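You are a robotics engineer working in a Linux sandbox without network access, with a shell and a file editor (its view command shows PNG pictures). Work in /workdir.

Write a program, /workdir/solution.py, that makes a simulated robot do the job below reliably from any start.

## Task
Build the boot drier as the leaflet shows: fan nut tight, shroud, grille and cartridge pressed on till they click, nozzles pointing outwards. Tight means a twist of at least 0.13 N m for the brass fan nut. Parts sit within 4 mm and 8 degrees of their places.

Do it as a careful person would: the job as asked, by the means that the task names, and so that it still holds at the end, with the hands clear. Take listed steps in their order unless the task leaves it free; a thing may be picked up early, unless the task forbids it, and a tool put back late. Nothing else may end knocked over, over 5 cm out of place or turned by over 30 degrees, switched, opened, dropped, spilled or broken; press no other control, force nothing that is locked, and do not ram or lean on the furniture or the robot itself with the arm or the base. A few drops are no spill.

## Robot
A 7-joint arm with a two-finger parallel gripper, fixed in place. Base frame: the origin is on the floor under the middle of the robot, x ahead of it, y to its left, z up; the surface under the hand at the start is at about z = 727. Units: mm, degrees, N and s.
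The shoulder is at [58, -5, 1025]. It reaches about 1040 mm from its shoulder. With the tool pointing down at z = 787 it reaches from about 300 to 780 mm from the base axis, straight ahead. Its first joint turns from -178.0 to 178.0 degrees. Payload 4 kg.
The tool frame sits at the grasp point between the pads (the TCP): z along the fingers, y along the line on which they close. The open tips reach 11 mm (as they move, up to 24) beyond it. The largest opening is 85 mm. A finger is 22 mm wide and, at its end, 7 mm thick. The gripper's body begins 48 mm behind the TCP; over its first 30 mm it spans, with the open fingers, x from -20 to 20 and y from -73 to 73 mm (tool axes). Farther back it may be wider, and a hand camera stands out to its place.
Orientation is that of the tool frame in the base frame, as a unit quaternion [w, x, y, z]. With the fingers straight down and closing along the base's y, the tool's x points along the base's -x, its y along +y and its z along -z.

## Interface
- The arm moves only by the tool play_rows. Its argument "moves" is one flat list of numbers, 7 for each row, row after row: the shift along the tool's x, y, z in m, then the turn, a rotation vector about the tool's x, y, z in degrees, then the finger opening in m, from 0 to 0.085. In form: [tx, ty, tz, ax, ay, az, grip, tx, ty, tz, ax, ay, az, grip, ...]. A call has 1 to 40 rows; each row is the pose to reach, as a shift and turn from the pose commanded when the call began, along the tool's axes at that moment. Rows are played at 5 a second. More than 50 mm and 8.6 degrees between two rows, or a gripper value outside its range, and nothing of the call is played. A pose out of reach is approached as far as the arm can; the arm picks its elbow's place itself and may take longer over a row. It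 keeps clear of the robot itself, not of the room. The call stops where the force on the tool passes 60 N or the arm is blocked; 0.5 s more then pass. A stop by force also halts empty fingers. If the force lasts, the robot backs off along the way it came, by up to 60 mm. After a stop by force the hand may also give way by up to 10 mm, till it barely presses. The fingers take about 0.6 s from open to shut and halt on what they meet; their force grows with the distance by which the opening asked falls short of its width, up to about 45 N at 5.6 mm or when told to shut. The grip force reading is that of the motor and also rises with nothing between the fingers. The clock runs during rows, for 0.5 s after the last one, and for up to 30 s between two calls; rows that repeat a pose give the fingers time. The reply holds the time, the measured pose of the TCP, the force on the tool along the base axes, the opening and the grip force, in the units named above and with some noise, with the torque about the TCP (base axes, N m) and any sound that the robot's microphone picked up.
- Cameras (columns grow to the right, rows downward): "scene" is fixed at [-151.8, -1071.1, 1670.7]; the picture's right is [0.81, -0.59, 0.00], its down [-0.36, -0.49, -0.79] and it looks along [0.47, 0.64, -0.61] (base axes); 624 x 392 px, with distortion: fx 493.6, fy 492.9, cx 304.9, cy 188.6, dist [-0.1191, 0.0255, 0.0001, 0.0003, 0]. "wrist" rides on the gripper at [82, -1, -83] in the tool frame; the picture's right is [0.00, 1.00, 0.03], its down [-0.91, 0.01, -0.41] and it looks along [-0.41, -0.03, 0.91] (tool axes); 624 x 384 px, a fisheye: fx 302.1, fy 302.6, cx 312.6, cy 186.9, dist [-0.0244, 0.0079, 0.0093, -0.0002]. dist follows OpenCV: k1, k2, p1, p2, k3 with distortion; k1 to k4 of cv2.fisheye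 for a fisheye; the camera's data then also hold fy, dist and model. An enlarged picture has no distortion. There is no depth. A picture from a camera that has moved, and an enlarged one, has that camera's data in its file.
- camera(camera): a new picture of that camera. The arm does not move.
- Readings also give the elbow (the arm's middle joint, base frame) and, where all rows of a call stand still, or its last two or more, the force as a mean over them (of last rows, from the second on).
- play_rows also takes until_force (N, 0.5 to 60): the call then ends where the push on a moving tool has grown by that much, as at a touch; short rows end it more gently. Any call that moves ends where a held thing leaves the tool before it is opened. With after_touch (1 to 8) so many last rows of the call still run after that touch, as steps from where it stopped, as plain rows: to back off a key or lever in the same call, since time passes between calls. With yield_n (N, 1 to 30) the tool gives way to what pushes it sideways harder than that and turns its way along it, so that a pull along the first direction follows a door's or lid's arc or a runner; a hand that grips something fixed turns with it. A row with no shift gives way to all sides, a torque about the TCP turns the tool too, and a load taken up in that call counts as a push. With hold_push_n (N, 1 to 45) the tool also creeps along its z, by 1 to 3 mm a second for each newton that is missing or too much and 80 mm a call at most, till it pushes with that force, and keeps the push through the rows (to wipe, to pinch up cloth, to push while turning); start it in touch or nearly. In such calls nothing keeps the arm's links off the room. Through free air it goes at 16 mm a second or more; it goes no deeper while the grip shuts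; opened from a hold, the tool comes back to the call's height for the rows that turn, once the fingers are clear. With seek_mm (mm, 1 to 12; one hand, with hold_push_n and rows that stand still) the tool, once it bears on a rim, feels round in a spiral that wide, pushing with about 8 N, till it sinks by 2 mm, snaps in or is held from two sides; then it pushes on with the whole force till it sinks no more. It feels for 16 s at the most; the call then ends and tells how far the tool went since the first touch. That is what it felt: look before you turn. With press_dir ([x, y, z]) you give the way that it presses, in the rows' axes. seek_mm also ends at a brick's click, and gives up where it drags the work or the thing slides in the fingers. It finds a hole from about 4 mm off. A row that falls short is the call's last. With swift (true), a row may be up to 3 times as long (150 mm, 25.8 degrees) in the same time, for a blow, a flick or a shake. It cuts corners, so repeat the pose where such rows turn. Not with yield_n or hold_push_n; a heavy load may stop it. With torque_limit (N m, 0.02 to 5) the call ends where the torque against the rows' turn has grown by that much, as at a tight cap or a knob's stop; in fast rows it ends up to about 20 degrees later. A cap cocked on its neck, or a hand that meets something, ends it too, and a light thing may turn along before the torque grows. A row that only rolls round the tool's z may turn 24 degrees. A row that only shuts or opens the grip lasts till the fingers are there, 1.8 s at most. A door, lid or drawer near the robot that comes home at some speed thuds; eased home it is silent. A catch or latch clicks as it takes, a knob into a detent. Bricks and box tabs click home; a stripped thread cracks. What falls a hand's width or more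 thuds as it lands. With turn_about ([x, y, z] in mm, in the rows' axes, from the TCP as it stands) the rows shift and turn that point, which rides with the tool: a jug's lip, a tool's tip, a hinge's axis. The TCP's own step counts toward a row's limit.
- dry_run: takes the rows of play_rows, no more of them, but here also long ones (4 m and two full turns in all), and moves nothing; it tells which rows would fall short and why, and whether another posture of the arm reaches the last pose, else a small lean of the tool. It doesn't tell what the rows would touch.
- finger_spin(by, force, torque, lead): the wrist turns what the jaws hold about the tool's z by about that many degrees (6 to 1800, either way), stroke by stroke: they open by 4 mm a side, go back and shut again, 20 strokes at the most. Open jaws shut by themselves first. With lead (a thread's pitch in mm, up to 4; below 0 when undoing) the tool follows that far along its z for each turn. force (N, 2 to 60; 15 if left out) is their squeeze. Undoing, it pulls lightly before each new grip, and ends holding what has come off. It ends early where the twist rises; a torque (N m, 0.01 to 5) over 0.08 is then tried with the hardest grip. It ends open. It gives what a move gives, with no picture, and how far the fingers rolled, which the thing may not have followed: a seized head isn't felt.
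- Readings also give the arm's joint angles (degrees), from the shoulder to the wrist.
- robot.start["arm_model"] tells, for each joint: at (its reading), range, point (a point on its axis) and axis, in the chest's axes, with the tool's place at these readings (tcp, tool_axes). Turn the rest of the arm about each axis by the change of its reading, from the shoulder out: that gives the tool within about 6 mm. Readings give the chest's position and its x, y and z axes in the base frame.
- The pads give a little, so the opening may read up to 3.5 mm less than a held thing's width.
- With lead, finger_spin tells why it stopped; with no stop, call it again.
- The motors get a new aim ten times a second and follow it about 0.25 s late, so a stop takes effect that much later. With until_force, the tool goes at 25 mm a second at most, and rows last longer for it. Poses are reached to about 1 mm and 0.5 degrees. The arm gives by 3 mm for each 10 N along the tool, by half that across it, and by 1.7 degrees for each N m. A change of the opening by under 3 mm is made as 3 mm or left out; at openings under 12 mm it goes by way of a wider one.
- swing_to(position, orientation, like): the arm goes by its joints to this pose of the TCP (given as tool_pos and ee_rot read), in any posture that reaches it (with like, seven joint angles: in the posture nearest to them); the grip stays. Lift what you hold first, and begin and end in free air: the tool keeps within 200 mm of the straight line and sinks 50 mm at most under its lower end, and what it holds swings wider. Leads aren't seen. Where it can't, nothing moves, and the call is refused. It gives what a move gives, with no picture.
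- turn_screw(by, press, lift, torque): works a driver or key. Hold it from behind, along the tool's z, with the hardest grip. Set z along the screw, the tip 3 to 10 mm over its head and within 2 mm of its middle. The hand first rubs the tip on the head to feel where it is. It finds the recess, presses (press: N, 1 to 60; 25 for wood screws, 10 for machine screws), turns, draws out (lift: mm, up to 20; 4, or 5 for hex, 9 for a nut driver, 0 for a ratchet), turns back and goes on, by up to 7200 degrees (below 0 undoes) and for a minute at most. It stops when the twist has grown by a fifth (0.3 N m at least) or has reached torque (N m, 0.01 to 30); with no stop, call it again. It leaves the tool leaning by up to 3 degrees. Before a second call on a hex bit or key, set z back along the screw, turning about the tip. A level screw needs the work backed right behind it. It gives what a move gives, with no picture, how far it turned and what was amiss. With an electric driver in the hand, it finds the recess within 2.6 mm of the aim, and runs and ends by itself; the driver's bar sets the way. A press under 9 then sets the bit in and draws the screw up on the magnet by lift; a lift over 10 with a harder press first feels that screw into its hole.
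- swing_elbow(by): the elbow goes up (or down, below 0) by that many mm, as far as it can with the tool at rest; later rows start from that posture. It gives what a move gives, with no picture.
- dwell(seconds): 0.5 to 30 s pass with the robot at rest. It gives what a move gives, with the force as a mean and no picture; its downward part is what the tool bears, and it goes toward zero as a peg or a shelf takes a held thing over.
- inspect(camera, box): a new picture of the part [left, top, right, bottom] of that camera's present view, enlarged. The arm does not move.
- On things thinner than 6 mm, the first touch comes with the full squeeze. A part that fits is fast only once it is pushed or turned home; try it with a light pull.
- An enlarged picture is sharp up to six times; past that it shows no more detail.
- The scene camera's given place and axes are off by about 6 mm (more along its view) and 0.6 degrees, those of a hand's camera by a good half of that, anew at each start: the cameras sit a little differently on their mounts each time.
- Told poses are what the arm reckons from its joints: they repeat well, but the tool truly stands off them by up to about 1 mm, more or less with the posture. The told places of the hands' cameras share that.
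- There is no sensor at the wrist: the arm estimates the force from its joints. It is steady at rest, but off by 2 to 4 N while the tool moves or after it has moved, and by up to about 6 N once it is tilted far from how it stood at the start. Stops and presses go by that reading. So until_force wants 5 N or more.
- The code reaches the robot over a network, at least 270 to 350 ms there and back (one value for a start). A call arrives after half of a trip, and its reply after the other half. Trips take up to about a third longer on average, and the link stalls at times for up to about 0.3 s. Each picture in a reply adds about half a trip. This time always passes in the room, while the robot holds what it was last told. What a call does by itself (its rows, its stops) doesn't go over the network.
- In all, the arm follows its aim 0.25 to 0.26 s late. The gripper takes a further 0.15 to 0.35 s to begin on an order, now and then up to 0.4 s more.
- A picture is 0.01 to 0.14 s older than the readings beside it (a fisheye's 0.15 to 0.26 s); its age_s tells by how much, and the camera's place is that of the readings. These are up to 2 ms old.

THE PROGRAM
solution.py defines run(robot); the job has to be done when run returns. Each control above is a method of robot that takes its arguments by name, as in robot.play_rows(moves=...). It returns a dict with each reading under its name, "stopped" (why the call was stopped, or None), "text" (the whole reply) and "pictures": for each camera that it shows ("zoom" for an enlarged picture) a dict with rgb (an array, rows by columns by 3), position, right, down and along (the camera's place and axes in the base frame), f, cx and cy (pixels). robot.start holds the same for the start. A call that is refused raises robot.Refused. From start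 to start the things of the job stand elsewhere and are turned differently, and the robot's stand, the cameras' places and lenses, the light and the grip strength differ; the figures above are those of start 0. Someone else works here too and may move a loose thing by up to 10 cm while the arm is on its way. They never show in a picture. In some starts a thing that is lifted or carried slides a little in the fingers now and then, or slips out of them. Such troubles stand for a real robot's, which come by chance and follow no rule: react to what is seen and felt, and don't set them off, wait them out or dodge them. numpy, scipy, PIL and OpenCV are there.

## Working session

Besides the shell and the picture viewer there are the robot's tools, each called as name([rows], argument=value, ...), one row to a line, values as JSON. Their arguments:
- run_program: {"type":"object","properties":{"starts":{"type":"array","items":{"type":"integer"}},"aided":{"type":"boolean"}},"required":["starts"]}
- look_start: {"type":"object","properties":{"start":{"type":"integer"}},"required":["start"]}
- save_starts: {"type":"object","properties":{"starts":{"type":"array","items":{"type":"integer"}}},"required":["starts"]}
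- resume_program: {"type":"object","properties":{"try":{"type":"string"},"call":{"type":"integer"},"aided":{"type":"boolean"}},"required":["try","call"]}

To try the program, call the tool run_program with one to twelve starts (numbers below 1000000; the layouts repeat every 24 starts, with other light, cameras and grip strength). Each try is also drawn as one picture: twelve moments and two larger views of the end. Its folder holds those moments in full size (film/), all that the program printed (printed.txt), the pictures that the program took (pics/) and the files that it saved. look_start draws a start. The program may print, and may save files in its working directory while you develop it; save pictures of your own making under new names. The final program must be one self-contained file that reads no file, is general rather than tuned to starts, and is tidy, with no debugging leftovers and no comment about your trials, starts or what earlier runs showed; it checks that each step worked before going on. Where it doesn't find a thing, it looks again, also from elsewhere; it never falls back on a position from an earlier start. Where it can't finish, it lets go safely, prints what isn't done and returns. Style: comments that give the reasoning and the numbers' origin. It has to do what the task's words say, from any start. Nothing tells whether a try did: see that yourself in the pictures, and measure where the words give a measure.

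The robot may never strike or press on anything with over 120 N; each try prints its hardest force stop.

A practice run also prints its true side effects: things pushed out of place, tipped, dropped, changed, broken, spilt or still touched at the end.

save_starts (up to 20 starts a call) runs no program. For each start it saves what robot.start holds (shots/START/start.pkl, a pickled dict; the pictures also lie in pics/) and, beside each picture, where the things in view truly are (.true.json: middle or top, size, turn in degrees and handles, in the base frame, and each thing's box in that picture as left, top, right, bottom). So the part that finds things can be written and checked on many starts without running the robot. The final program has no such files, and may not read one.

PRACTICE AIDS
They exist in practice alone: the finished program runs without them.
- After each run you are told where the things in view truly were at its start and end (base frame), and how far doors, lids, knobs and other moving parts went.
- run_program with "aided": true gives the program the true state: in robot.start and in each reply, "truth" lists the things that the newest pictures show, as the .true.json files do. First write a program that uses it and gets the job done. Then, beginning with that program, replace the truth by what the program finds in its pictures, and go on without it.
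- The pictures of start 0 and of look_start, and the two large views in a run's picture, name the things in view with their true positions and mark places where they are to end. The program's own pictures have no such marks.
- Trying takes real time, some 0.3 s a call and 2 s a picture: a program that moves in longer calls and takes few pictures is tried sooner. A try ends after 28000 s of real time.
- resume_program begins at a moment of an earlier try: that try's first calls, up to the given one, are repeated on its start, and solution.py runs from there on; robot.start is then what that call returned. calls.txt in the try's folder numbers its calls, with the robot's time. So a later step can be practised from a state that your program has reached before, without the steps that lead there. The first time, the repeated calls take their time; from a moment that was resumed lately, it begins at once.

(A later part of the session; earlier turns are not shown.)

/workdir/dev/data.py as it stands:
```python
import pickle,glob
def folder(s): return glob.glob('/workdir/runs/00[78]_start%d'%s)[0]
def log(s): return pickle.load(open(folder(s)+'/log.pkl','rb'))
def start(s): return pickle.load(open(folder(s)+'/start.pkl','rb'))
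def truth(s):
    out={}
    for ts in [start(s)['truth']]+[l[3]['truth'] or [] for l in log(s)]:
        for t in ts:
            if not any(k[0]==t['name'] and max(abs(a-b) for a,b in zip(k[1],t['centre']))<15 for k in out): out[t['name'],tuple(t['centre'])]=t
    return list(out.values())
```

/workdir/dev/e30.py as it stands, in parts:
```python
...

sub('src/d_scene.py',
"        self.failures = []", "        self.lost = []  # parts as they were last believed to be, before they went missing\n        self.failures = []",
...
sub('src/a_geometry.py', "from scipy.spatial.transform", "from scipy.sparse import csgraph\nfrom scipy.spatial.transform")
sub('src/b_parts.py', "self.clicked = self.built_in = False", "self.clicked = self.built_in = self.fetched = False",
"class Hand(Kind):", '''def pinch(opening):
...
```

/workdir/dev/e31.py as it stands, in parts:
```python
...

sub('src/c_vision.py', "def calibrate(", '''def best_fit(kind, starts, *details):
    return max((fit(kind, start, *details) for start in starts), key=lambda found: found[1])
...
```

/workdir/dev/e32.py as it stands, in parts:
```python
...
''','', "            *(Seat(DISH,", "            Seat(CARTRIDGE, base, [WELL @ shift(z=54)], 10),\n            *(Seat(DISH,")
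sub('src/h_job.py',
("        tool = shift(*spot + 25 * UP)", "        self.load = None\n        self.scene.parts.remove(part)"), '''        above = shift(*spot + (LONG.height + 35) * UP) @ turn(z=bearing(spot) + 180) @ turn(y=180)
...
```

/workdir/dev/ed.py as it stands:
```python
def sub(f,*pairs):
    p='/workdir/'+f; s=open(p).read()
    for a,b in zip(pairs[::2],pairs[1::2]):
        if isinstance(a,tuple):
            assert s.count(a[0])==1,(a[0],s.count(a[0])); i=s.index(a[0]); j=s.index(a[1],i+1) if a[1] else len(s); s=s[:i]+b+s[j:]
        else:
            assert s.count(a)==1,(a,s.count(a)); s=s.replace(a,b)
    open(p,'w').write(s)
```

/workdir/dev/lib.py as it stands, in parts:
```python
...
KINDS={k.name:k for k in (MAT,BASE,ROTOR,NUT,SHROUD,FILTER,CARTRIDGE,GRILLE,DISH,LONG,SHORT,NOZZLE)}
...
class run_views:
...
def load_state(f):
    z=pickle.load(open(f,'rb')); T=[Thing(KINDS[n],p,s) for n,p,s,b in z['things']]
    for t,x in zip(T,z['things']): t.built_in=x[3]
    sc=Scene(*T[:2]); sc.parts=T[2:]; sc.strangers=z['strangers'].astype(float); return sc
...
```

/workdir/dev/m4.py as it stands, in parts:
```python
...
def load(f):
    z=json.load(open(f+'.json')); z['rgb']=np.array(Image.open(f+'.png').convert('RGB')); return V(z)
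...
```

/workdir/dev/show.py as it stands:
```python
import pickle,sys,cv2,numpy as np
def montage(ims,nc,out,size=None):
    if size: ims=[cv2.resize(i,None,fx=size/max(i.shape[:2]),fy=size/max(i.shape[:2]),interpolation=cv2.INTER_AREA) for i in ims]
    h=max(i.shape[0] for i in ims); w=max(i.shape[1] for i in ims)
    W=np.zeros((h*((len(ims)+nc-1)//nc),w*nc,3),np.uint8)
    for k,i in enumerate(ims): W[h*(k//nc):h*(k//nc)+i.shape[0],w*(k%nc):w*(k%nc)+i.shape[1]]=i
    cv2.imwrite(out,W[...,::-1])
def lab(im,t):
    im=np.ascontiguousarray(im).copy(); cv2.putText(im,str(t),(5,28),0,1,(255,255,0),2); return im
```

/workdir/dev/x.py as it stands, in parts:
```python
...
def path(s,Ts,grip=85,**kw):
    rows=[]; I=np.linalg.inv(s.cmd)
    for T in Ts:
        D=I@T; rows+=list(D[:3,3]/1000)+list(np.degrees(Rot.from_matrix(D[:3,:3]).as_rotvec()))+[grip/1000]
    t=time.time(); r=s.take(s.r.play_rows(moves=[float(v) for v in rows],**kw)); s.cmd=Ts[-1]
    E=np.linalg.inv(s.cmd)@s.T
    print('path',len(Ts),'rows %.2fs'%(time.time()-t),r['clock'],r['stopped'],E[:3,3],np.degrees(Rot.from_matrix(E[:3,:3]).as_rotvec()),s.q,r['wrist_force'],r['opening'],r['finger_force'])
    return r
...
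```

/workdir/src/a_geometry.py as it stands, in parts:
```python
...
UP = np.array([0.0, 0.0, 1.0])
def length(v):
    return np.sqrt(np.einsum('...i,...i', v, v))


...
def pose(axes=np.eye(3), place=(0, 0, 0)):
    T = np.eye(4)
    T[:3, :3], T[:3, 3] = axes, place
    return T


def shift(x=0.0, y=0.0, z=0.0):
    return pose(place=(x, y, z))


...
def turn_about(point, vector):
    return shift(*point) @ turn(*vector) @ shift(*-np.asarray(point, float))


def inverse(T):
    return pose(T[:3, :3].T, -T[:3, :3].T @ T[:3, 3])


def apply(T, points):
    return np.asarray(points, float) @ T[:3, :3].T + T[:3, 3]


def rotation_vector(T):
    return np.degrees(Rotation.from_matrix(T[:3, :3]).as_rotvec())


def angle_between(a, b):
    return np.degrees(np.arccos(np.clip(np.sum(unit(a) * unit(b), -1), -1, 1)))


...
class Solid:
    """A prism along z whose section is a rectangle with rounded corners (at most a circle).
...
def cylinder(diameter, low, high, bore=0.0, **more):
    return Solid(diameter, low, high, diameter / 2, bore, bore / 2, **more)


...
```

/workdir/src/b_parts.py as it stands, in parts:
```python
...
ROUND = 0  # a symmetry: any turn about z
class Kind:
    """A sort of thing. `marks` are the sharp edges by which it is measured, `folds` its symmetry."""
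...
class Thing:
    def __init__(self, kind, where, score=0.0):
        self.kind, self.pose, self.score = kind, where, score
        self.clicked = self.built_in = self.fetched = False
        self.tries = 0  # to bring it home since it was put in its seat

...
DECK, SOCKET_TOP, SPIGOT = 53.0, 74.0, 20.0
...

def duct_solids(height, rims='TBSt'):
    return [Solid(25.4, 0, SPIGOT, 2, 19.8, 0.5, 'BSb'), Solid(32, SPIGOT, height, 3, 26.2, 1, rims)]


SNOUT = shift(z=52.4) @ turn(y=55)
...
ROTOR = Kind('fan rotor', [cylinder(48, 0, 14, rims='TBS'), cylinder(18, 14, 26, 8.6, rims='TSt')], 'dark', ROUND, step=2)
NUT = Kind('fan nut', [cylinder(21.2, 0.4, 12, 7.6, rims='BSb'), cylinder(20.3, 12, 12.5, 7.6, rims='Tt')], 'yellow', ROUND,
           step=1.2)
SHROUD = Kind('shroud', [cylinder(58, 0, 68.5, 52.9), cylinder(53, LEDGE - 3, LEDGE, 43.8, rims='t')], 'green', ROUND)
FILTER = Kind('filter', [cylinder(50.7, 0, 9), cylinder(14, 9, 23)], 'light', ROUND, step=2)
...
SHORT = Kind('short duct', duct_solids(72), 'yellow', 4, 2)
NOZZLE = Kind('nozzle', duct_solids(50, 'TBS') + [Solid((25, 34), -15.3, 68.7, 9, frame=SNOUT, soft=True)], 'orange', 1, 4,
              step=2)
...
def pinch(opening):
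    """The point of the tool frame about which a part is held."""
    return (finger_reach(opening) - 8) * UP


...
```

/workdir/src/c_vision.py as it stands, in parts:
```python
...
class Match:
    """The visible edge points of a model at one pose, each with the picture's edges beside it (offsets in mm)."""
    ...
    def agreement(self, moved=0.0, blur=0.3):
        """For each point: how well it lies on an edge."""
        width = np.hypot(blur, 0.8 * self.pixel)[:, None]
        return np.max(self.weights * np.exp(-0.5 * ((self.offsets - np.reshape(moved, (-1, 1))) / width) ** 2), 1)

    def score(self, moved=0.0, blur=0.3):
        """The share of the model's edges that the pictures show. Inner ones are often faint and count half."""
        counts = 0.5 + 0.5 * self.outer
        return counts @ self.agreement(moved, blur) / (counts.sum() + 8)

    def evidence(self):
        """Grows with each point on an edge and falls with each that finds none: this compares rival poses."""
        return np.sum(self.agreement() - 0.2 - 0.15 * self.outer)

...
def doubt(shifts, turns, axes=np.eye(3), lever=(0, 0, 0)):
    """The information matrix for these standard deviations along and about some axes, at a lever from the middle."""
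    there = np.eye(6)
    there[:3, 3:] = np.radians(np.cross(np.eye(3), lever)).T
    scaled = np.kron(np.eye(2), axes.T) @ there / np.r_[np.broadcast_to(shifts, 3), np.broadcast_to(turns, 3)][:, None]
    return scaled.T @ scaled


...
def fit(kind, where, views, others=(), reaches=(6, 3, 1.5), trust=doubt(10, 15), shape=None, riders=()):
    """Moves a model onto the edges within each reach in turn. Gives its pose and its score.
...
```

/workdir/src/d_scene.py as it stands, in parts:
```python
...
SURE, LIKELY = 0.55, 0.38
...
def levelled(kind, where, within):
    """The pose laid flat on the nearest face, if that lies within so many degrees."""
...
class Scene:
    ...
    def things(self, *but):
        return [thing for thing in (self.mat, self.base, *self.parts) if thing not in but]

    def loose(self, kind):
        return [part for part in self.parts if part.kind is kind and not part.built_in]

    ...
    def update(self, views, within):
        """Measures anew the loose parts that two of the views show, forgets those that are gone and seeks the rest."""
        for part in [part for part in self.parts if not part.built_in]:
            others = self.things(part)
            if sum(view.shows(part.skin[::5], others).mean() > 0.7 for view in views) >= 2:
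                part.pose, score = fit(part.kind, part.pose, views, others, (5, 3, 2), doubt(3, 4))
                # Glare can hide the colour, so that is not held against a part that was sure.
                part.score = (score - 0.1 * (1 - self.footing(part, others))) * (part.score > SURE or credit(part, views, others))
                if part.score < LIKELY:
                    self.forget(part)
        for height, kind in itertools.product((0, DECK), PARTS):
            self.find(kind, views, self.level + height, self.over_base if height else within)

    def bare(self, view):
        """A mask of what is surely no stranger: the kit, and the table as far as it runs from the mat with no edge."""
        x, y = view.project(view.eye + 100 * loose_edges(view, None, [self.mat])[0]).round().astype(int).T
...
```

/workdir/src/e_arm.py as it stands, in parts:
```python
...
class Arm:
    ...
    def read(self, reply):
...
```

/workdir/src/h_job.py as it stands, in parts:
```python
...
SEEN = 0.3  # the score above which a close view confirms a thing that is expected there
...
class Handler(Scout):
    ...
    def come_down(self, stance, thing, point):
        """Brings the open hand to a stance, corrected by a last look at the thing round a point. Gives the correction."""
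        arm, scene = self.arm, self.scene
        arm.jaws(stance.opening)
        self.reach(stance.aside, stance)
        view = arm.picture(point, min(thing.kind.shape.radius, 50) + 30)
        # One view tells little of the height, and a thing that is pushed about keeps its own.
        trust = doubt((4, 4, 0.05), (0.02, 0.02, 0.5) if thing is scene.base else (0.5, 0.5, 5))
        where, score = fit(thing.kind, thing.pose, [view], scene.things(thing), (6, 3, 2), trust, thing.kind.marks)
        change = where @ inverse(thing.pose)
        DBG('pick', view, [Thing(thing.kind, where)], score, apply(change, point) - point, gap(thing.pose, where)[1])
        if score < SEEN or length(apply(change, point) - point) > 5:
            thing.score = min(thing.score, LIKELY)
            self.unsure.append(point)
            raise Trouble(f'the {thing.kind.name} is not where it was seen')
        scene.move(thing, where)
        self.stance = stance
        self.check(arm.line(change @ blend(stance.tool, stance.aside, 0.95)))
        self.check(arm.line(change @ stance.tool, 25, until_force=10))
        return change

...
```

```bash
cd /workdir && cat > /tmp/e.py <<'EOF'
import sys; sys.path.insert(0,'dev')
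from ed import sub
sub('src/b_parts.py',
('''def duct_solids(''', '''SNOUT = '''),
'''def duct_solids(height):
    """The spigot, the body, and the socket in its top, on whose floor the airway shows as a dark square."""
    floor = height - SPIGOT
    return [FOOT, Solid(32, SPIGOT, height, 3, 26.2, 1, 'TBSt'), Solid(30, SPIGOT, floor, rims=''),
            Solid(20, floor - 0.1, floor, rims='T')]


FOOT = Solid(25.4, 0, SPIGOT, 2, 19.8, 0.5, 'BSb')
''',
('''NOZZLE = Kind(''', '''PEGS = '''),
'''NOZZLE = Kind('nozzle', [FOOT, Solid(32, SPIGOT, 50, 3), Solid((25, 34), -15.3, 68.7, 9, frame=SNOUT, soft=True)],
              'orange', 1, 4, step=2)
''')
EOF
python /tmp/e.py; cd dev; cat > mkheld.py <<'EOF'
# collects the pick/held/done views of some runs in one pickle
from lib import *
import re
out=open('/tmp/held.pkl','wb'); n=0
for d in sorted(glob.glob('/workdir/runs/02[147]_*')):
    try: R=run_views(d.split('/')[-1])
    except Exception as e: print(d,e); continue
    L=open(d+'/out.txt').read().splitlines(); plan=None
    for a,l in zip(['']+L,L):
        m=re.match(r'#\d+ \S+ plan ([a-z ]+) ([\d.]+) ([\d.]+)',l)
        if m: plan=m[1],float(m[3]); k=0
        m=re.match(r'#(\d+) \S+ \d+_(seat|pick|done) v(\d+) ([\d.]+)',l)
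        if m and int(m[3])<len(R):
            z=dict(R.Z[int(m[3])],run=d[-12:],tag=m[2],plan=plan,line=l,before=a,k=k,score=float(m[4])); k+=1
            pickle.dump(z,out); n+=1
print(n)
EOF
python mkheld.py; ls -la /tmp/held.pkl; cat >> lib.py <<'EOF'
def held_views(want):
    f=open('/tmp/held.pkl','rb')
    while f.peek(1):
        z=pickle.load(f)
        if want(z):
            R=run_views.__new__(run_views); R.Z=[z]; R.c={}; yield R[0]
EOF
cat > tt.py <<'EOF'
from lib import *
K={'now':NUT}
def nut(name,d,bore,rims): K[name]=Kind('fan nut',[cylinder(21.2,.4,12,bore,rims=rims),cylinder(d,12,12.5,bore,rims='Tt')],'yellow',ROUND,step=1.2)
nut('top',20.3,7.6,''); nut('top2',20.8,7.4,'')
for v in held_views(lambda z:z['plan'][0]=='fan nut' and z['k']<2):
    z=v.z
    if z['tag']=='seat': T=z['tool']@z['load'][1]; tr=doubt((1,1,1),(.5,1,.5),z['tool'][:3,:3]); re_=(5,3,1.5,1)
    else: T=[t for t in v.things if t.kind is NUT][0].pose; tr=doubt((4,4,.05),(.5,.5,5)); re_=(6,3,2)
    s=''
    for n,k in K.items():
        w,sc=fit(k,T,[v],(),re_,tr); m=Match(k,w,[v],(),2); d=(inverse(z['tool'])@w-inverse(z['tool'])@T)[:3,3]
        s+=' | %.2f %.2f %s'%(sc,m.score(blur=.7),d.round(1) if z['tag']=='seat' else '')
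    print(z['run'][-3:],z['tag'],s)
EOF
OMP_NUM_THREADS=1 python tt.py | sort -k2,2 -s
```

```text
/workdir/runs/021_start105 [Errno 2] No such file or directory: '/workdir/runs/021_start105/views.pkl'
2499
-rw-r--r-- 1 agent agent 1269643492 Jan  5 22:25 /tmp/held.pkl
100 pick  | 0.45 0.64  | 0.37 0.55  | 0.51 0.63 
101 pick  | 0.48 0.64  | 0.48 0.61  | 0.52 0.62 
101 pick  | 0.37 0.53  | 0.44 0.54  | 0.40 0.59 
101 pick  | 0.31 0.48  | 0.40 0.51  | 0.38 0.53 
102 pick  | 0.50 0.61  | 0.56 0.64  | 0.52 0.62 
102 pick  | 0.53 0.64  | 0.39 0.57  | 0.54 0.61 
103 pick  | 0.46 0.58  | 0.42 0.57  | 0.54 0.64 
104 pick  | 0.52 0.62  | 0.48 0.54  | 0.56 0.68 
104 pick  | 0.52 0.65  | 0.43 0.61  | 0.53 0.64 
106 pick  | 0.01 0.01  | 0.01 0.01  | 0.01 0.01 
106 pick  | 0.58 0.71  | 0.43 0.62  | 0.56 0.69 
107 pick  | 0.51 0.60  | 0.56 0.64  | 0.54 0.61 
t97 pick  | 0.60 0.73  | 0.62 0.67  | 0.59 0.72 
t98 pick  | 0.55 0.65  | 0.55 0.61  | 0.50 0.62 
108 pick  | 0.55 0.69  | 0.47 0.62  | 0.55 0.67 
110 pick  | 0.49 0.58  | 0.52 0.61  | 0.53 0.64 
111 pick  | 0.50 0.64  | 0.52 0.62  | 0.49 0.61 
112 pick  | 0.42 0.54  | 0.49 0.55  | 0.52 0.63 
113 pick  | 0.51 0.65  | 0.43 0.57  | 0.53 0.63 
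114 pick  | 0.51 0.69  | 0.36 0.57  | 0.49 0.63 
114 pick  | 0.28 0.39  | 0.37 0.54  | 0.51 0.65 
114 pick  | 0.32 0.41  | 0.49 0.55  | 0.51 0.64 
116 pick  | 0.58 0.73  | 0.44 0.56  | 0.49 0.61 
117 pick  | 0.23 0.30  | 0.37 0.42  | 0.46 0.54 
119 pick  | 0.61 0.78  | 0.71 0.77  | 0.61 0.71 
119 pick  | 0.41 0.48  | 0.59 0.63  | 0.59 0.67 
121 pick  | 0.56 0.67  | 0.63 0.70  | 0.59 0.70 
123 pick  | 0.48 0.58  | 0.52 0.57  | 0.52 0.62 
123 pick  | 0.42 0.62  | 0.28 0.51  | 0.29 0.48 
123 pick  | 0.30 0.40  | 0.37 0.56  | 0.53 0.68 
123 pick  | 0.25 0.35  | 0.32 0.49  | 0.43 0.58 
123 pick  | 0.26 0.41  | 0.30 0.52  | 0.50 0.62 
123 pick  | 0.25 0.38  | 0.32 0.53  | 0.50 0.65 
123 pick  | 0.26 0.39  | 0.34 0.52  | 0.53 0.66 
123 pick  | 0.27 0.39  | 0.33 0.54  | 0.55 0.65 
123 pick  | 0.26 0.38  | 0.33 0.53  | 0.50 0.64 
123 pick  | 0.25 0.37  | 0.35 0.53  | 0.44 0.59 
123 pick  | 0.25 0.37  | 0.33 0.54  | 0.44 0.60 
123 pick  | 0.26 0.40  | 0.36 0.52  | 0.47 0.62 
124 pick  | 0.49 0.68  | 0.41 0.54  | 0.48 0.60 
127 pick  | 0.53 0.69  | 0.35 0.50  | 0.41 0.58 
129 pick  | 0.21 0.28  | 0.18 0.25  | 0.40 0.48 
130 pick  | 0.54 0.67  | 0.46 0.55  | 0.47 0.59 
131 pick  | 0.46 0.59  | 0.47 0.61  | 0.53 0.63 
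133 pick  | 0.41 0.51  | 0.48 0.59  | 0.51 0.61 
133 pick  | 0.38 0.52  | 0.55 0.65  | 0.57 0.65 
137 pick  | 0.54 0.68  | 0.48 0.63  | 0.50 0.63 
139 pick  | 0.56 0.66  | 0.46 0.59  | 0.44 0.56 
100 seat  | 0.56 0.60 [-0.3 -0.1 -0.6] | 0.57 0.62 [-0.7 -0.1 -0.2] | 0.57 0.65 [-0.4 -0.2 -0.3]
101 seat  | 0.50 0.60 [-0.8  0.1  0.2] | 0.48 0.58 [ 0.5  0.2 -0.7] | 0.55 0.61 [ 0.   0.3 -0.1]
101 seat  | 0.39 0.47 [-0.9  0.1 -0.5] | 0.29 0.40 [ 0.5 -0.2 -0.1] | 0.31 0.43 [ 0.4 -0.1 -0.1]
102 seat  | 0.56 0.60 [-0.9  0.1  0.7] | 0.62 0.66 [-0.2  0.1  0.1] | 0.61 0.69 [-0.5  0.2  0.7]
103 seat  | 0.45 0.52 [-0.7  0.2 -0. ] | 0.37 0.51 [-0.3 -0.1 -0.4] | 0.55 0.64 [-0.2  0.2 -0.1]
104 seat  | 0.61 0.67 [-1.2 -0.5  0.4] | 0.61 0.65 [-0.3 -0.4 -0.3] | 0.62 0.68 [-0.7 -0.4  0.3]
106 seat  | 0.73 0.76 [-0.8 -0.1  0.9] | 0.69 0.72 [-0.1 -0.1  0.3] | 0.61 0.66 [-0.2 -0.1  0.6]
107 seat  | 0.65 0.69 [-1.1  0.4 -0. ] | 0.63 0.68 [-0.4  0.2 -0.6] | 0.64 0.68 [-0.6  0.3 -0.2]
t97 seat  | 0.67 0.75 [-1.   0.2  1.1] | 0.70 0.74 [-0.1  0.2  0.2] | 0.67 0.70 [-0.4  0.2  0.7]
t98 seat  | 0.69 0.74 [-0.8  0.1  1.2] | 0.70 0.73 [0.1 0.1 0.3] | 0.67 0.72 [-0.2  0.1  0.8]
108 seat  | 0.69 0.74 [-0.8 -0.2  1. ] | 0.69 0.72 [ 0.1 -0.1  0.1] | 0.63 0.68 [-0.2 -0.2  0.7]
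110 seat  | 0.64 0.66 [-1.1  0.1  0.7] | 0.62 0.65 [-0.3  0.   0. ] | 0.62 0.68 [ 0.6 -0.  -0.6]
111 seat  | 0.60 0.65 [-0.9  0.4  0.6] | 0.60 0.66 [-0.2  0.2 -0. ] | 0.61 0.68 [-0.1  0.4  0.1]
112 seat  | 0.51 0.55 [-0.2 -0.3  0.1] | 0.59 0.63 [-0.3 -0.2  0.2] | 0.54 0.68 [ 0.2 -0.3  0. ]
113 seat  | 0.64 0.69 [-0.7  0.5  0.9] | 0.57 0.68 [-0.1  0.5  0.3] | 0.59 0.66 [0.3 0.5 0.2]
114 seat  | 0.51 0.63 [-1.  -0.1  1.3] | 0.44 0.57 [0.3 0.  0.2] | 0.48 0.57 [0.2 0.  0.1]
114 seat  | 0.63 0.67 [-0.5 -0.1  0.9] | 0.60 0.64 [-0.2 -0.2  0.7] | 0.56 0.63 [ 0.5 -0.1  0.2]
116 seat  | 0.62 0.65 [-0.8  0.   0.4] | 0.64 0.68 [-0.1 -0.1 -0.2] | 0.63 0.70 [-0.2  0.   0.2]
117 seat  | 0.64 0.70 [-1.2 -0.   0.2] | 0.60 0.66 [-0.8  0.1 -0.1] | 0.56 0.63 [-0.3 -0.2 -0.4]
119 seat  | 0.32 0.35 [-0.2  0.1  0. ] | 0.44 0.52 [-0.2  0.2 -0.2] | 0.60 0.67 [-0.3  0.2  0.3]
121 seat  | 0.64 0.71 [-0.7  0.2  1.1] | 0.70 0.72 [0.2 0.2 0.2] | 0.68 0.71 [-0.1  0.2  0.8]
123 seat  | 0.40 0.48 [ 0.4 -0.6 -0.1] | 0.50 0.54 [-0.1 -0.7  0. ] | 0.60 0.67 [-0.6 -0.8  0.8]
123 seat  | 0.35 0.49 [-0.3  0.1  0.3] | 0.37 0.45 [ 0.5 -0.   0.1] | 0.49 0.62 [ 0.1  0.1 -0. ]
124 seat  | 0.63 0.70 [-1.7  1.4  0.1] | 0.59 0.65 [-0.4  1.3 -1. ] | 0.66 0.70 [-0.6  1.3 -0.7]
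127 seat  | 0.50 0.61 [ 0.  -0.5  0.1] | 0.44 0.60 [ 0.5 -0.3 -0. ] | 0.49 0.61 [ 0.5 -0.3  0.1]
129 seat  | 0.56 0.61 [-0.5 -0.6  0.4] | 0.56 0.65 [-0.6 -0.7  0.5] | 0.67 0.71 [ 0.2 -0.7 -0.1]
130 seat  | 0.48 0.56 [-1.  -0.1  1. ] | 0.47 0.49 [ 0.2 -0.1 -0.1] | 0.42 0.43 [-0.3 -0.1  0.6]
131 seat  | 0.59 0.63 [-0.5  0.7  0.5] | 0.60 0.64 [0.1 0.7 0. ] | 0.61 0.67 [-0.1  0.8  0.5]
133 seat  | 0.27 0.37 [ 0.2 -0.8  0.2] | 0.37 0.46 [ 0.2 -0.5 -0. ] | 0.58 0.64 [ 0.4 -0.9 -0. ]
133 seat  | 0.65 0.72 [-1.2 -1.1  0.6] | 0.70 0.74 [-0.4 -1.1 -0.4] | 0.68 0.72 [-0.6 -1.2  0.1]
137 seat  | 0.65 0.72 [-0.9  0.1  1.3] | 0.68 0.71 [-0.2 -0.   0.6] | 0.65 0.70 [-0.4  0.1  1.1]
139 seat  | 0.61 0.66 [-0.9 -0.   0.9] | 0.75 0.76 [ 0.1  0.  -0. ] | 0.68 0.70 [-0.3  0.1  0.6]
```

```bash
cd /workdir/dev && cat > tt.py <<'EOF'
from lib import *
import re
K={'now':NUT}
def nut(name,d,bore,rims,r2): K[name]=Kind('fan nut',[cylinder(21.8,0,12.5,bore,rims=rims),cylinder(d,0,12.5,bore,rims=r2)],'yellow',ROUND,step=1.2)
nut('a',20.8,7.4,'','TBt'); nut('b',20.8,7.4,'S','TBt'); nut('c',20.8,7.4,'S','TBtb'); nut('d',21.1,7.4,'S','TBtb')
A=[]
for d in sorted(glob.glob('/workdir/runs/02[47]_*')):
    R=run_views(d.split('/')[-1]); calls=[int(m) for m in re.findall(r'#(\d+) \S+ plan fan nut',open(d+'/out.txt').read())][:5]
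    for j,c in enumerate(calls):
        sc=load_state(d+'/state%d.pkl'%c); t=sc.loose(NUT)[0]
        idx=[i for i,z in enumerate(R.Z) if z['call']<=c]; idx=idx[-3:] if j else idx[3:18]
        err=inverse(R.Z[-1]['told'])@R.Z[-1]['frame']
        vs=[R[i] for i in idx]
        for v in vs: v.frame=v.told@err
        s=[fit(k,t.pose,vs,sc.things(t),(5,3,2),doubt(3,4))[1] for k in K.values()]; A.append(s)
        print(d[-3:],c,np.array(s),round(angle_between(t.pose[:3,2],UP)))
print(np.mean(A,0))
A={'seat':[],'pick':[]}
for v in held_views(lambda z:z['plan'][0]=='fan nut' and z['k']<2):
    z=v.z
    if z['tag']=='seat': T=z['tool']@z['load'][1]; tr=doubt((1,1,1),(.5,1,.5),z['tool'][:3,:3]); re_=(5,3,1.5,1)
    else: T=[t for t in v.things if t.kind is NUT][0].pose; tr=doubt((4,4,.05),(.5,.5,5)); re_=(6,3,2)
    A[z['tag']].append([fit(k,T,[v],(),re_,tr)[1] for k in K.values()])
for k,a in A.items(): print(k,np.mean(a,0)); print(np.sort(a,0)[:5])
EOF
OMP_NUM_THREADS=1 python tt.py
```

```text
108 116 [0.62 0.57 0.56 0.55 0.54] 4
110 159 [0.42 0.62 0.51 0.5  0.5 ] 1
111 128 [0.6  0.75 0.58 0.55 0.56] 3
112 113 [0.6  0.57 0.46 0.46 0.46] 1
113 114 [0.64 0.73 0.62 0.58 0.6 ] 2
114 125 [0.63 0.59 0.5  0.53 0.51] 5
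114 176 [0.58 0.73 0.67 0.68 0.66] 1
114 202 [0.56 0.7  0.61 0.63 0.59] 1
116 132 [0.56 0.54 0.46 0.46 0.47] 2
117 115 [0.59 0.59 0.54 0.54 0.51] 2
119 116 [0.55 0.64 0.49 0.5  0.5 ] 1
119 140 [0.66 0.7  0.58 0.59 0.57] 1
121 115 [0.6  0.64 0.55 0.54 0.49] 1
123 126 [0.43 0.57 0.45 0.45 0.43] 1
123 175 [0.65 0.62 0.56 0.57 0.57] 2
123 225 [0.41 0.55 0.48 0.46 0.45] 0
123 251 [0.47 0.52 0.51 0.44 0.47] 6
123 276 [0.45 0.55 0.5  0.46 0.46] 4
124 161 [0.52 0.57 0.51 0.49 0.46] 5
127 239 [0.58 0.49 0.49 0.49 0.5 ] 8
129 117 [0.6  0.54 0.47 0.48 0.48] 3
130 114 [0.65 0.57 0.53 0.52 0.5 ] 3
131 250 [0.48 0.62 0.48 0.48 0.5 ] 3
133 116 [0.61 0.68 0.59 0.57 0.57] 1
133 170 [0.65 0.74 0.7  0.7  0.68] 2
137 195 [0.55 0.63 0.54 0.54 0.54] 2
139 126 [0.56 0.6  0.51 0.49 0.5 ] 1
[0.56 0.62 0.54 0.53 0.52]
seat [0.56 0.51 0.5  0.5  0.48]
[[0.27 0.4  0.4  0.38 0.38]
 [0.32 0.4  0.41 0.4  0.38]
 [0.35 0.41 0.41 0.41 0.4 ]
 [0.39 0.41 0.42 0.42 0.41]
 [0.4  0.42 0.42 0.42 0.41]]
pick [0.42 0.46 0.5  0.49 0.47]
[[0.01 0.01 0.01 0.01 0.01]
 [0.21 0.37 0.37 0.37 0.3 ]
 [0.23 0.38 0.37 0.37 0.34]
 [0.25 0.38 0.38 0.38 0.34]
 [0.25 0.39 0.38 0.38 0.35]]
```

```bash
cd /workdir && cat > /tmp/e.py <<'EOF'
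import sys; sys.path.insert(0,'dev')
from ed import sub
sub('src/b_parts.py',
('''NUT = Kind(''', '''SHROUD = '''),
'''# The nut's knurled side mirrors the room, so only its faces can be relied on.
NUT = Kind('fan nut', [cylinder(21.8, 0, 12.5, 7.4, rims=''), cylinder(20.8, 0, 12.5, 7.4, rims='TBt')], 'yellow', ROUND, step=1.2,
           marks=[cylinder(21.2, 0.4, 12, 7.4, rims=''), cylinder(20.8, 12, 12.5, 7.4, rims='Tt')])
''',
'''  # to bring it home since it was put in its seat''','''  # that have failed since it was last taken''')
sub('src/c_vision.py', '''    def evidence(self):''','''    def evidence(self, blur=0.3):''','''self.agreement() - 0.2''','''self.agreement(blur=blur) - 0.2''')
sub('src/d_scene.py', '''self.over_base if height else within)
''','''self.over_base if height else within)
        for nut in self.loose(NUT):  # it is too small to show a slight tilt
            nut.pose = levelled(NUT, nut.pose, 15)
''')
sub('src/h_job.py','''        if score < SEEN or length(apply(change, point) - point) > 5:
            thing.score = min(thing.score, LIKELY)
''','''        # What is still believed to be there after a doubt has been confirmed from three sides, so less will do then.
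        if score < SEEN / (1 + bool(thing.tries)) or length(apply(change, point) - point) > 5:
            thing.score, thing.tries = min(thing.score, LIKELY), thing.tries + 1
''')
EOF
python /tmp/e.py; cd dev; cat > cand.py <<'EOF'
from lib import *
part=int(sys.argv[1]); out=[]; cnt=[0]
def want(z):
    cnt[0]+=1
    return z['tag']=='seat' and z['load'] and (cnt[0]//4)%2==part
for v in held_views(want):
    z=v.z; kind=KINDS[z['plan'][0]]; tool=z['tool']; ih=z['load'][1]; P=pinch(z['plan'][1])
    def fitted(where,spread):
        w,s=fit(kind,where,[v],(),(5,3,1.5,1),doubt((spread,1,spread),spread*np.array([.5,1,.5]),tool[:3,:3]),kind.marks)
        m=Match(kind,w,[v],(),1.5,kind.marks); D=inverse(tool)@w@inverse(ih)
        return np.r_[s,m.evidence(),len(m.points),apply(D,P)-P,rotation_vector(D)],w
    c=[fitted(tool@ih,1)]
    if c[0][0][0]<0.65:
        slides=[((x,0,zz),(0,a,0)) for x,zz,a in itertools.product(range(-10,11,5),range(-10,16,5),range(-77,78,7))]+[((0,0,0),(s,0,0)) for s in range(-24,25,4)]
        starts=[tool@shift(*w)@turn_about(P,a)@ih for w,a in slides]
        ms=[Match(kind,w,[v],(),5,kind.marks) for w in starts]
        i1=np.argsort([-m.score(blur=1.5) for m in ms])[:5]; i2=np.argsort([-m.evidence(1.5) for m in ms])[:5]
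        c.append(fitted(tool@ih,3)); got={i:fitted(starts[i],3) for i in {*i1,*i2}}; c+=[got[i] for i in (*i1,*i2)]
    out.append((z['run'],z['call'],z['plan'],z['k'],c)); pickle.dump(out,open('/tmp/cand%d.pkl'%part,'wb'))
print('done')
EOF
export OMP_NUM_THREADS=1; nohup python cand.py 0 > /tmp/c0.out 2>&1 & 
OMP_NUM_THREADS=1 nohup python cand.py 1 > /tmp/c1.out 2>&1 &
sleep 240; cat /tmp/c?.out; python -c "
import pickle
for p in (0,1):
    o=pickle.load(open('/tmp/cand%d.pkl'%p,'rb')); print(len(o),o[-1][0],sum(len(x[4])>1 for x in o))"
```

```text
484 027_start129 115
529 027_start131 112
```

View /workdir/runs/027_start133/film.png

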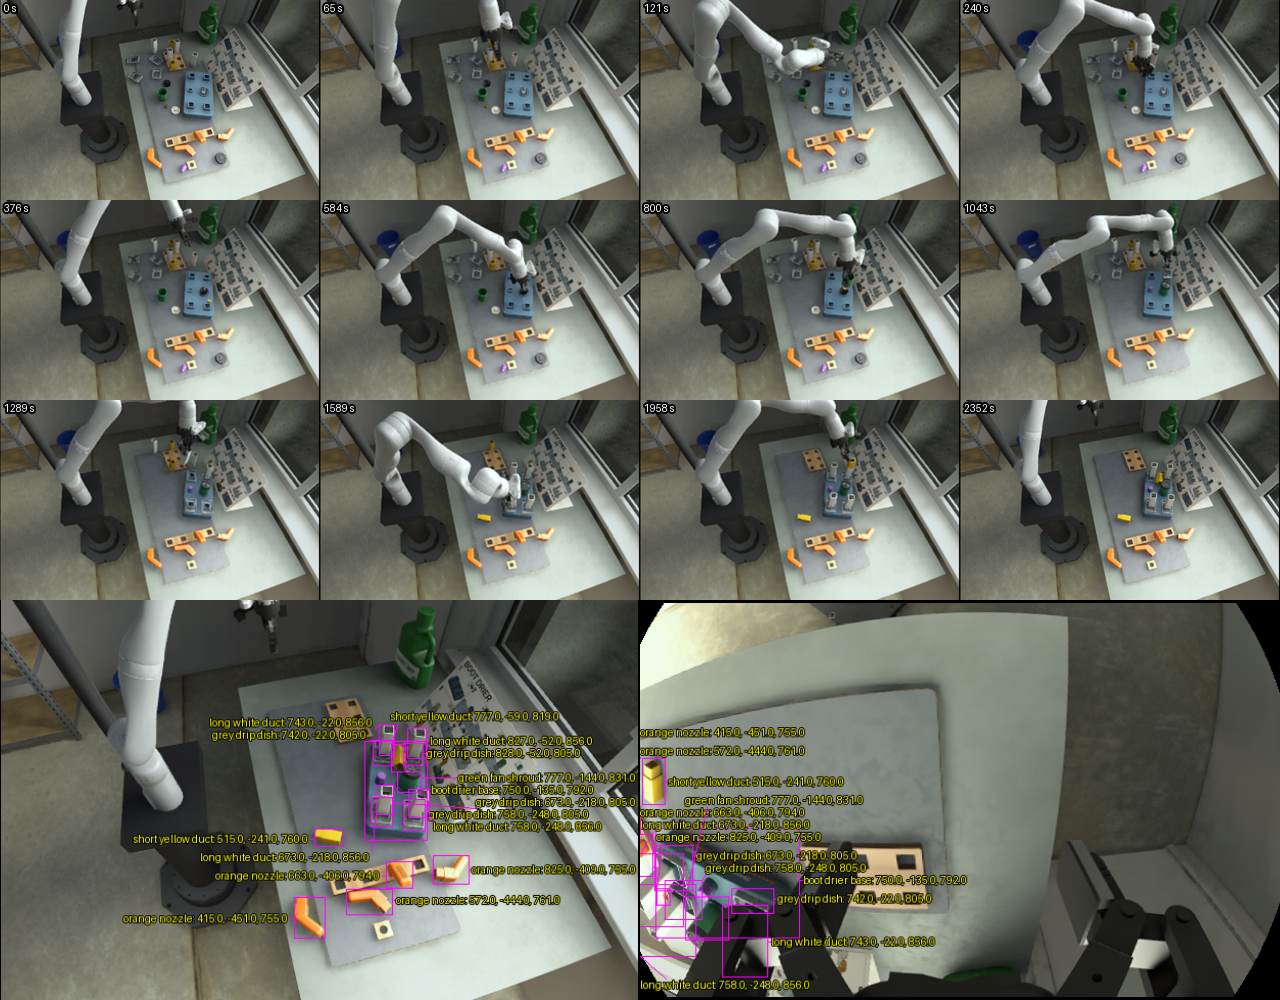

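```bash
cd /workdir/dev && sleep 45; cat /tmp/c?.out; cat > tt.py <<'EOF'
import pickle,numpy as np
np.set_printoptions(precision=1,suppress=True,linewidth=220)
O=sorted([x for p in (0,1) for x in pickle.load(open('/tmp/cand%d.pkl'%p,'rb'))],key=lambda x:x[:2])
f=lambda r:'%.2f %3.0f/%-3.0f (%.0f,%.0f r%.0f%s)'%(*r[:3],r[3],r[5],r[7],' x%.0f'%r[6] if abs(r[6])>2 else '')
for run,call,plan,k,c in O:
    if len(c)<2: continue
    r=np.array([x[0] for x in c]); a=r[0]; s=r[1:][np.argmax(r[1:,0])]; e=r[1:][np.argmax(r[1:,1])]
    far=lambda x,y:np.abs(x[3:6]-y[3:6]).max()>2 or np.abs(x[6:]-y[6:]).max()>3.5
    if far(s,a) and s[0]>a[0]+.03 or far(e,a) and e[1]>a[1] or a[0]<.42: print(run[-3:],call,plan[0][:7],k,f(a),'| S',f(s),'| E '+f(e) if far(e,s) else '')
import collections
D=collections.defaultdict(list)
for run,call,plan,k,c in O: D[plan[0]].append(c[0][0][:3])
for k,v in D.items(): print(k,len(v),np.percentile(np.array(v)*[100,1,1],[10,50],axis=0).ravel())
EOF
python tt.py
```

```text
done
done
t98 261 shroud 1 0.35  22/220 (2,3 r-2) | S 0.78 116/217 (-0,9 r-0) 
t98 445 drip di 1 0.41  72/354 (2,1 r-2) | S 0.78 188/345 (-0,8 r-0) 
t98 551 long du 1 0.58  38/132 (-0,1 r-2) | S 0.71  64/145 (1,7 r-4) 
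t98 555 long du 2 0.63  62/170 (1,3 r-1) | S 0.72  74/171 (1,6 r-2) 
t98 931 nozzle 1 0.10 -28/133 (-0,1 r0) | S 0.76  67/139 (6,10 r-0) 
100 125 fan nut 1 0.57  24/64  (-0,-0 r-0) | S 0.60  27/64  (-4,3 r0) 
100 129 fan nut 2 0.61  27/66  (0,0 r-0) | S 0.62  30/66  (0,0 r4) 
101 142 fan nut 1 0.55  28/65  (0,-0 r-1) | S 0.60  32/65  (-2,2 r-5) 
101 221 fan nut 1 0.31  10/65  (0,-0 r-1) | S 0.55  25/64  (-1,1 r-9) 
101 421 filter 2 0.53  25/108 (2,2 r-0) | S 0.59  35/105 (4,-0 r-6) 
101 883 nozzle 1 0.39  14/129 (0,-0 r1) | S 0.50  11/48  (11,13 r-50) | E 0.49  31/135 (-1,2 r5)
101 887 nozzle 2 0.40  17/144 (0,0 r1) | S 0.54  36/139 (-1,4 r5) 
101 940 nozzle 1 0.24  -5/147 (1,1 r-2) | S 0.62  53/152 (3,-1 r-5) 
101 968 nozzle 1 0.34  13/144 (2,1 r-2) | S 0.60  49/148 (2,-1 r-5) 
102 817 nozzle 1 0.32   1/130 (-1,0 r1) | S 0.72  67/152 (3,10 r3) 
102 874 nozzle 1 0.19 -13/115 (1,1 r-1) | S 0.63  46/136 (-0,-0 r-10) 
103 128 fan nut 1 0.55  23/64  (-0,-0 r0) | S 0.59  24/66  (0,-1 r0 x-4) | E 0.57  25/64  (-2,1 r3)
103 132 fan nut 2 0.61  27/65  (0,0 r-0) | S 0.65  31/65  (-2,2 r2 x-4) 
104 1096 nozzle 1 0.24  -7/123 (1,-0 r-1) | S 0.59  42/141 (1,-1 r-3 x3) 
104 1101 nozzle 2 0.60  43/145 (0,1 r1) | S 0.72  59/140 (0,1 r4 x4) 
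104 1170 nozzle 1 0.26  -3/110 (2,1 r-0) | S 0.62  44/141 (2,-0 r-5) 
104 1215 nozzle 1 0.61  20/61  (-1,1 r-0) | S 0.63  22/62  (-1,1 r0) | E 0.59  32/91  (3,-3 r-6)
108 534 long du 1 0.57  54/181 (0,1 r1) | S 0.77  84/182 (-1,6 r2) 
108 734 nozzle 1 0.09 -31/138 (-0,1 r-0) | S 0.75  62/131 (5,7 r-45) 
111 142 fan nut 1 0.61  27/64  (-0,0 r0) | S 0.66  32/66  (-1,1 r1 x-4) 
113 132 fan nut 2 0.58  24/65  (-0,0 r0) | S 0.66  32/65  (-3,4 r0) | E 0.65  33/65  (-1,1 r2)
113 424 cartrid 3 0.43  19/103 (-0,-0 r0) | S 0.80  68/107 (2,-1 r-14) 
114 213 fan nut 1 0.56  24/64  (1,0 r-0) | S 0.61  28/66  (0,-0 r5) 
114 931 nozzle 1 0.18 -17/136 (1,1 r-1) | S 0.73  54/128 (-4,2 r-9) 
114 989 nozzle 2 0.46  21/127 (0,-3 r1) | S 0.69  52/131 (-1,-1 r7) 
114 1083 nozzle 1 0.28   4/134 (2,1 r-0) | S 0.73  63/143 (1,8 r8) 
117 132 fan nut 2 0.59  28/66  (0,1 r1) | S 0.66  30/66  (2,-2 r4) | E 0.64  32/64  (-0,1 r2 x3)
119 158 fan nut 2 0.41  11/20  (-0,0 r-0) | S 0.51  21/59  (-2,3 r16) | E 0.50  23/60  (-1,1 r22)
119 162 fan nut 3 0.30   6/20  (0,0 r-0) | S 0.54  18/53  (-3,4 r13) | E 0.52  20/59  (-0,-1 r21)
119 448 cartrid 2 0.64  56/122 (-0,-0 r-0) | S 0.66  58/126 (-0,0 r-0 x-15) 
119 833 nozzle 2 0.55  31/116 (0,-0 r-0) | S 0.62  42/136 (-0,4 r-0 x-3) 
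121 319 nozzle 1 0.36  10/122 (1,2 r-1) | S 0.66  51/133 (-2,12 r7) 
121 411 drip di 1 0.29  22/278 (3,-0 r-3) | S 0.81 161/270 (1,7 r5) 
121 613 long du 1 0.17 -10/152 (0,1 r0) | S 0.69  64/138 (-6,25 r1) 
121 616 long du 2 0.40  17/107 (0,-0 r-1) | S 0.46   9/52  (-12,-7 r78) | E 0.45  30/154 (3,0 r0 x-11)
121 622 long du 3 0.20 -10/87  (-0,0 r0) | S 0.38   9/40  (-10,-9 r71) | E 0.31  17/125 (-13,13 r-77)
121 659 long du 2 0.56  44/146 (-0,0 r-0) | S 0.75  75/158 (1,3 r3) 
121 672 long du 3 0.56  44/149 (-1,2 r1) | S 0.77  81/161 (-1,4 r4) 
123 144 fan nut 2 0.39  10/22  (-0,0 r0) | S 0.56  21/49  (-2,1 r8) | E 0.56  24/56  (-3,1 r12)
123 148 fan nut 3 0.44  12/20  (0,0 r-0) | S 0.59  21/42  (-1,0 r8) | E 0.57  24/54  (-3,2 r12)
123 189 fan nut 1 0.49  17/49  (0,-0 r-0) | S 0.56  23/58  (-2,1 r7) 
123 192 fan nut 2 0.42  11/27  (-0,1 r-0) | S 0.47  17/56  (-1,1 r14) 
123 196 fan nut 3 0.39   8/27  (0,0 r-0) | S 0.50  16/46  (-1,0 r7) | E 0.47  19/56  (-1,0 r14)
124 512 cartrid 1 0.56  49/119 (-0,0 r1) | S 0.74  61/106 (-1,1 r5) 
129 136 fan nut 2 0.64  29/63  (1,-0 r-1) | S 0.67  31/64  (2,-2 r7) | E 0.66  31/63  (3,-3 r1)
130 127 fan nut 1 0.42  25/67  (-0,1 r-0) | S 0.43  26/66  (-2,3 r-3) 
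130 544 cartrid 2 0.54  43/98  (0,0 r-0) | S 0.58  49/110 (0,-0 r-0 x7) 
133 132 fan nut 1 0.58  25/58  (0,-0 r-0) | S 0.60  25/58  (-0,1 r-0 x4) | E 0.60  27/61  (-0,1 r0 x8)
133 135 fan nut 2 0.39   8/30  (-1,-1 r0) | S 0.49  22/62  (-1,3 r30) | E 0.49  22/59  (-2,3 r23)
133 138 fan nut 3 0.46  13/24  (-0,0 r-0) | S 0.54  24/62  (-0,-4 r29) 
133 142 fan nut 4 0.50  14/24  (-1,-0 r0) | S 0.58  18/33  (-4,3 r6) | E 0.57  26/59  (-0,-5 r22)
133 675 short d 1 0.32  18/92  (1,2 r-1) | S 0.78  58/85  (-10,19 r1) 
133 678 short d 2 0.55  40/94  (-0,0 r1) | S 0.78  58/86  (-1,0 r16) 
133 684 short d 3 0.53  39/94  (-0,0 r0) | S 0.70  54/86  (-1,0 r16) 
133 688 short d 4 0.62  43/86  (-0,-0 r1) | S 0.73  55/85  (-1,-0 r15) 
133 699 short d 5 0.54  33/93  (-0,0 r0) | S 0.73  58/101 (-1,0 r14) 
137 438 cartrid 1 0.62  53/115 (-0,0 r0) | S 0.68  54/113 (-0,0 r1 x-7) 
fan rotor 56 [ 64.6  48.7 112.   70.8  62.3 133.5]
fan nut 73 [42.6 12.4 27.6 61.4 28.4 64. ]
shroud 55 [ 53.6  70.1 190.2  68.   93.4 211. ]
filter 54 [ 66.8  35.3 103.   73.8  49.8 108. ]
cartridge 101 [ 62.1  46.9  99.   72.   59.2 110. ]
grille 48 [ 68.7  84.8 164.7  77.6  95.3 172. ]
drip dish 187 [ 75.7 166.8 309.4  80.5 197.  343. ]
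long duct 189 [ 66.4  57.3 124.8  77.   79.8 161. ]
short duct 104 [ 58.1  48.3  97.   66.4  59.7 143. ]
nozzle 333 [ 58.2  35.9 114.   67.9  50.1 128. ]
```

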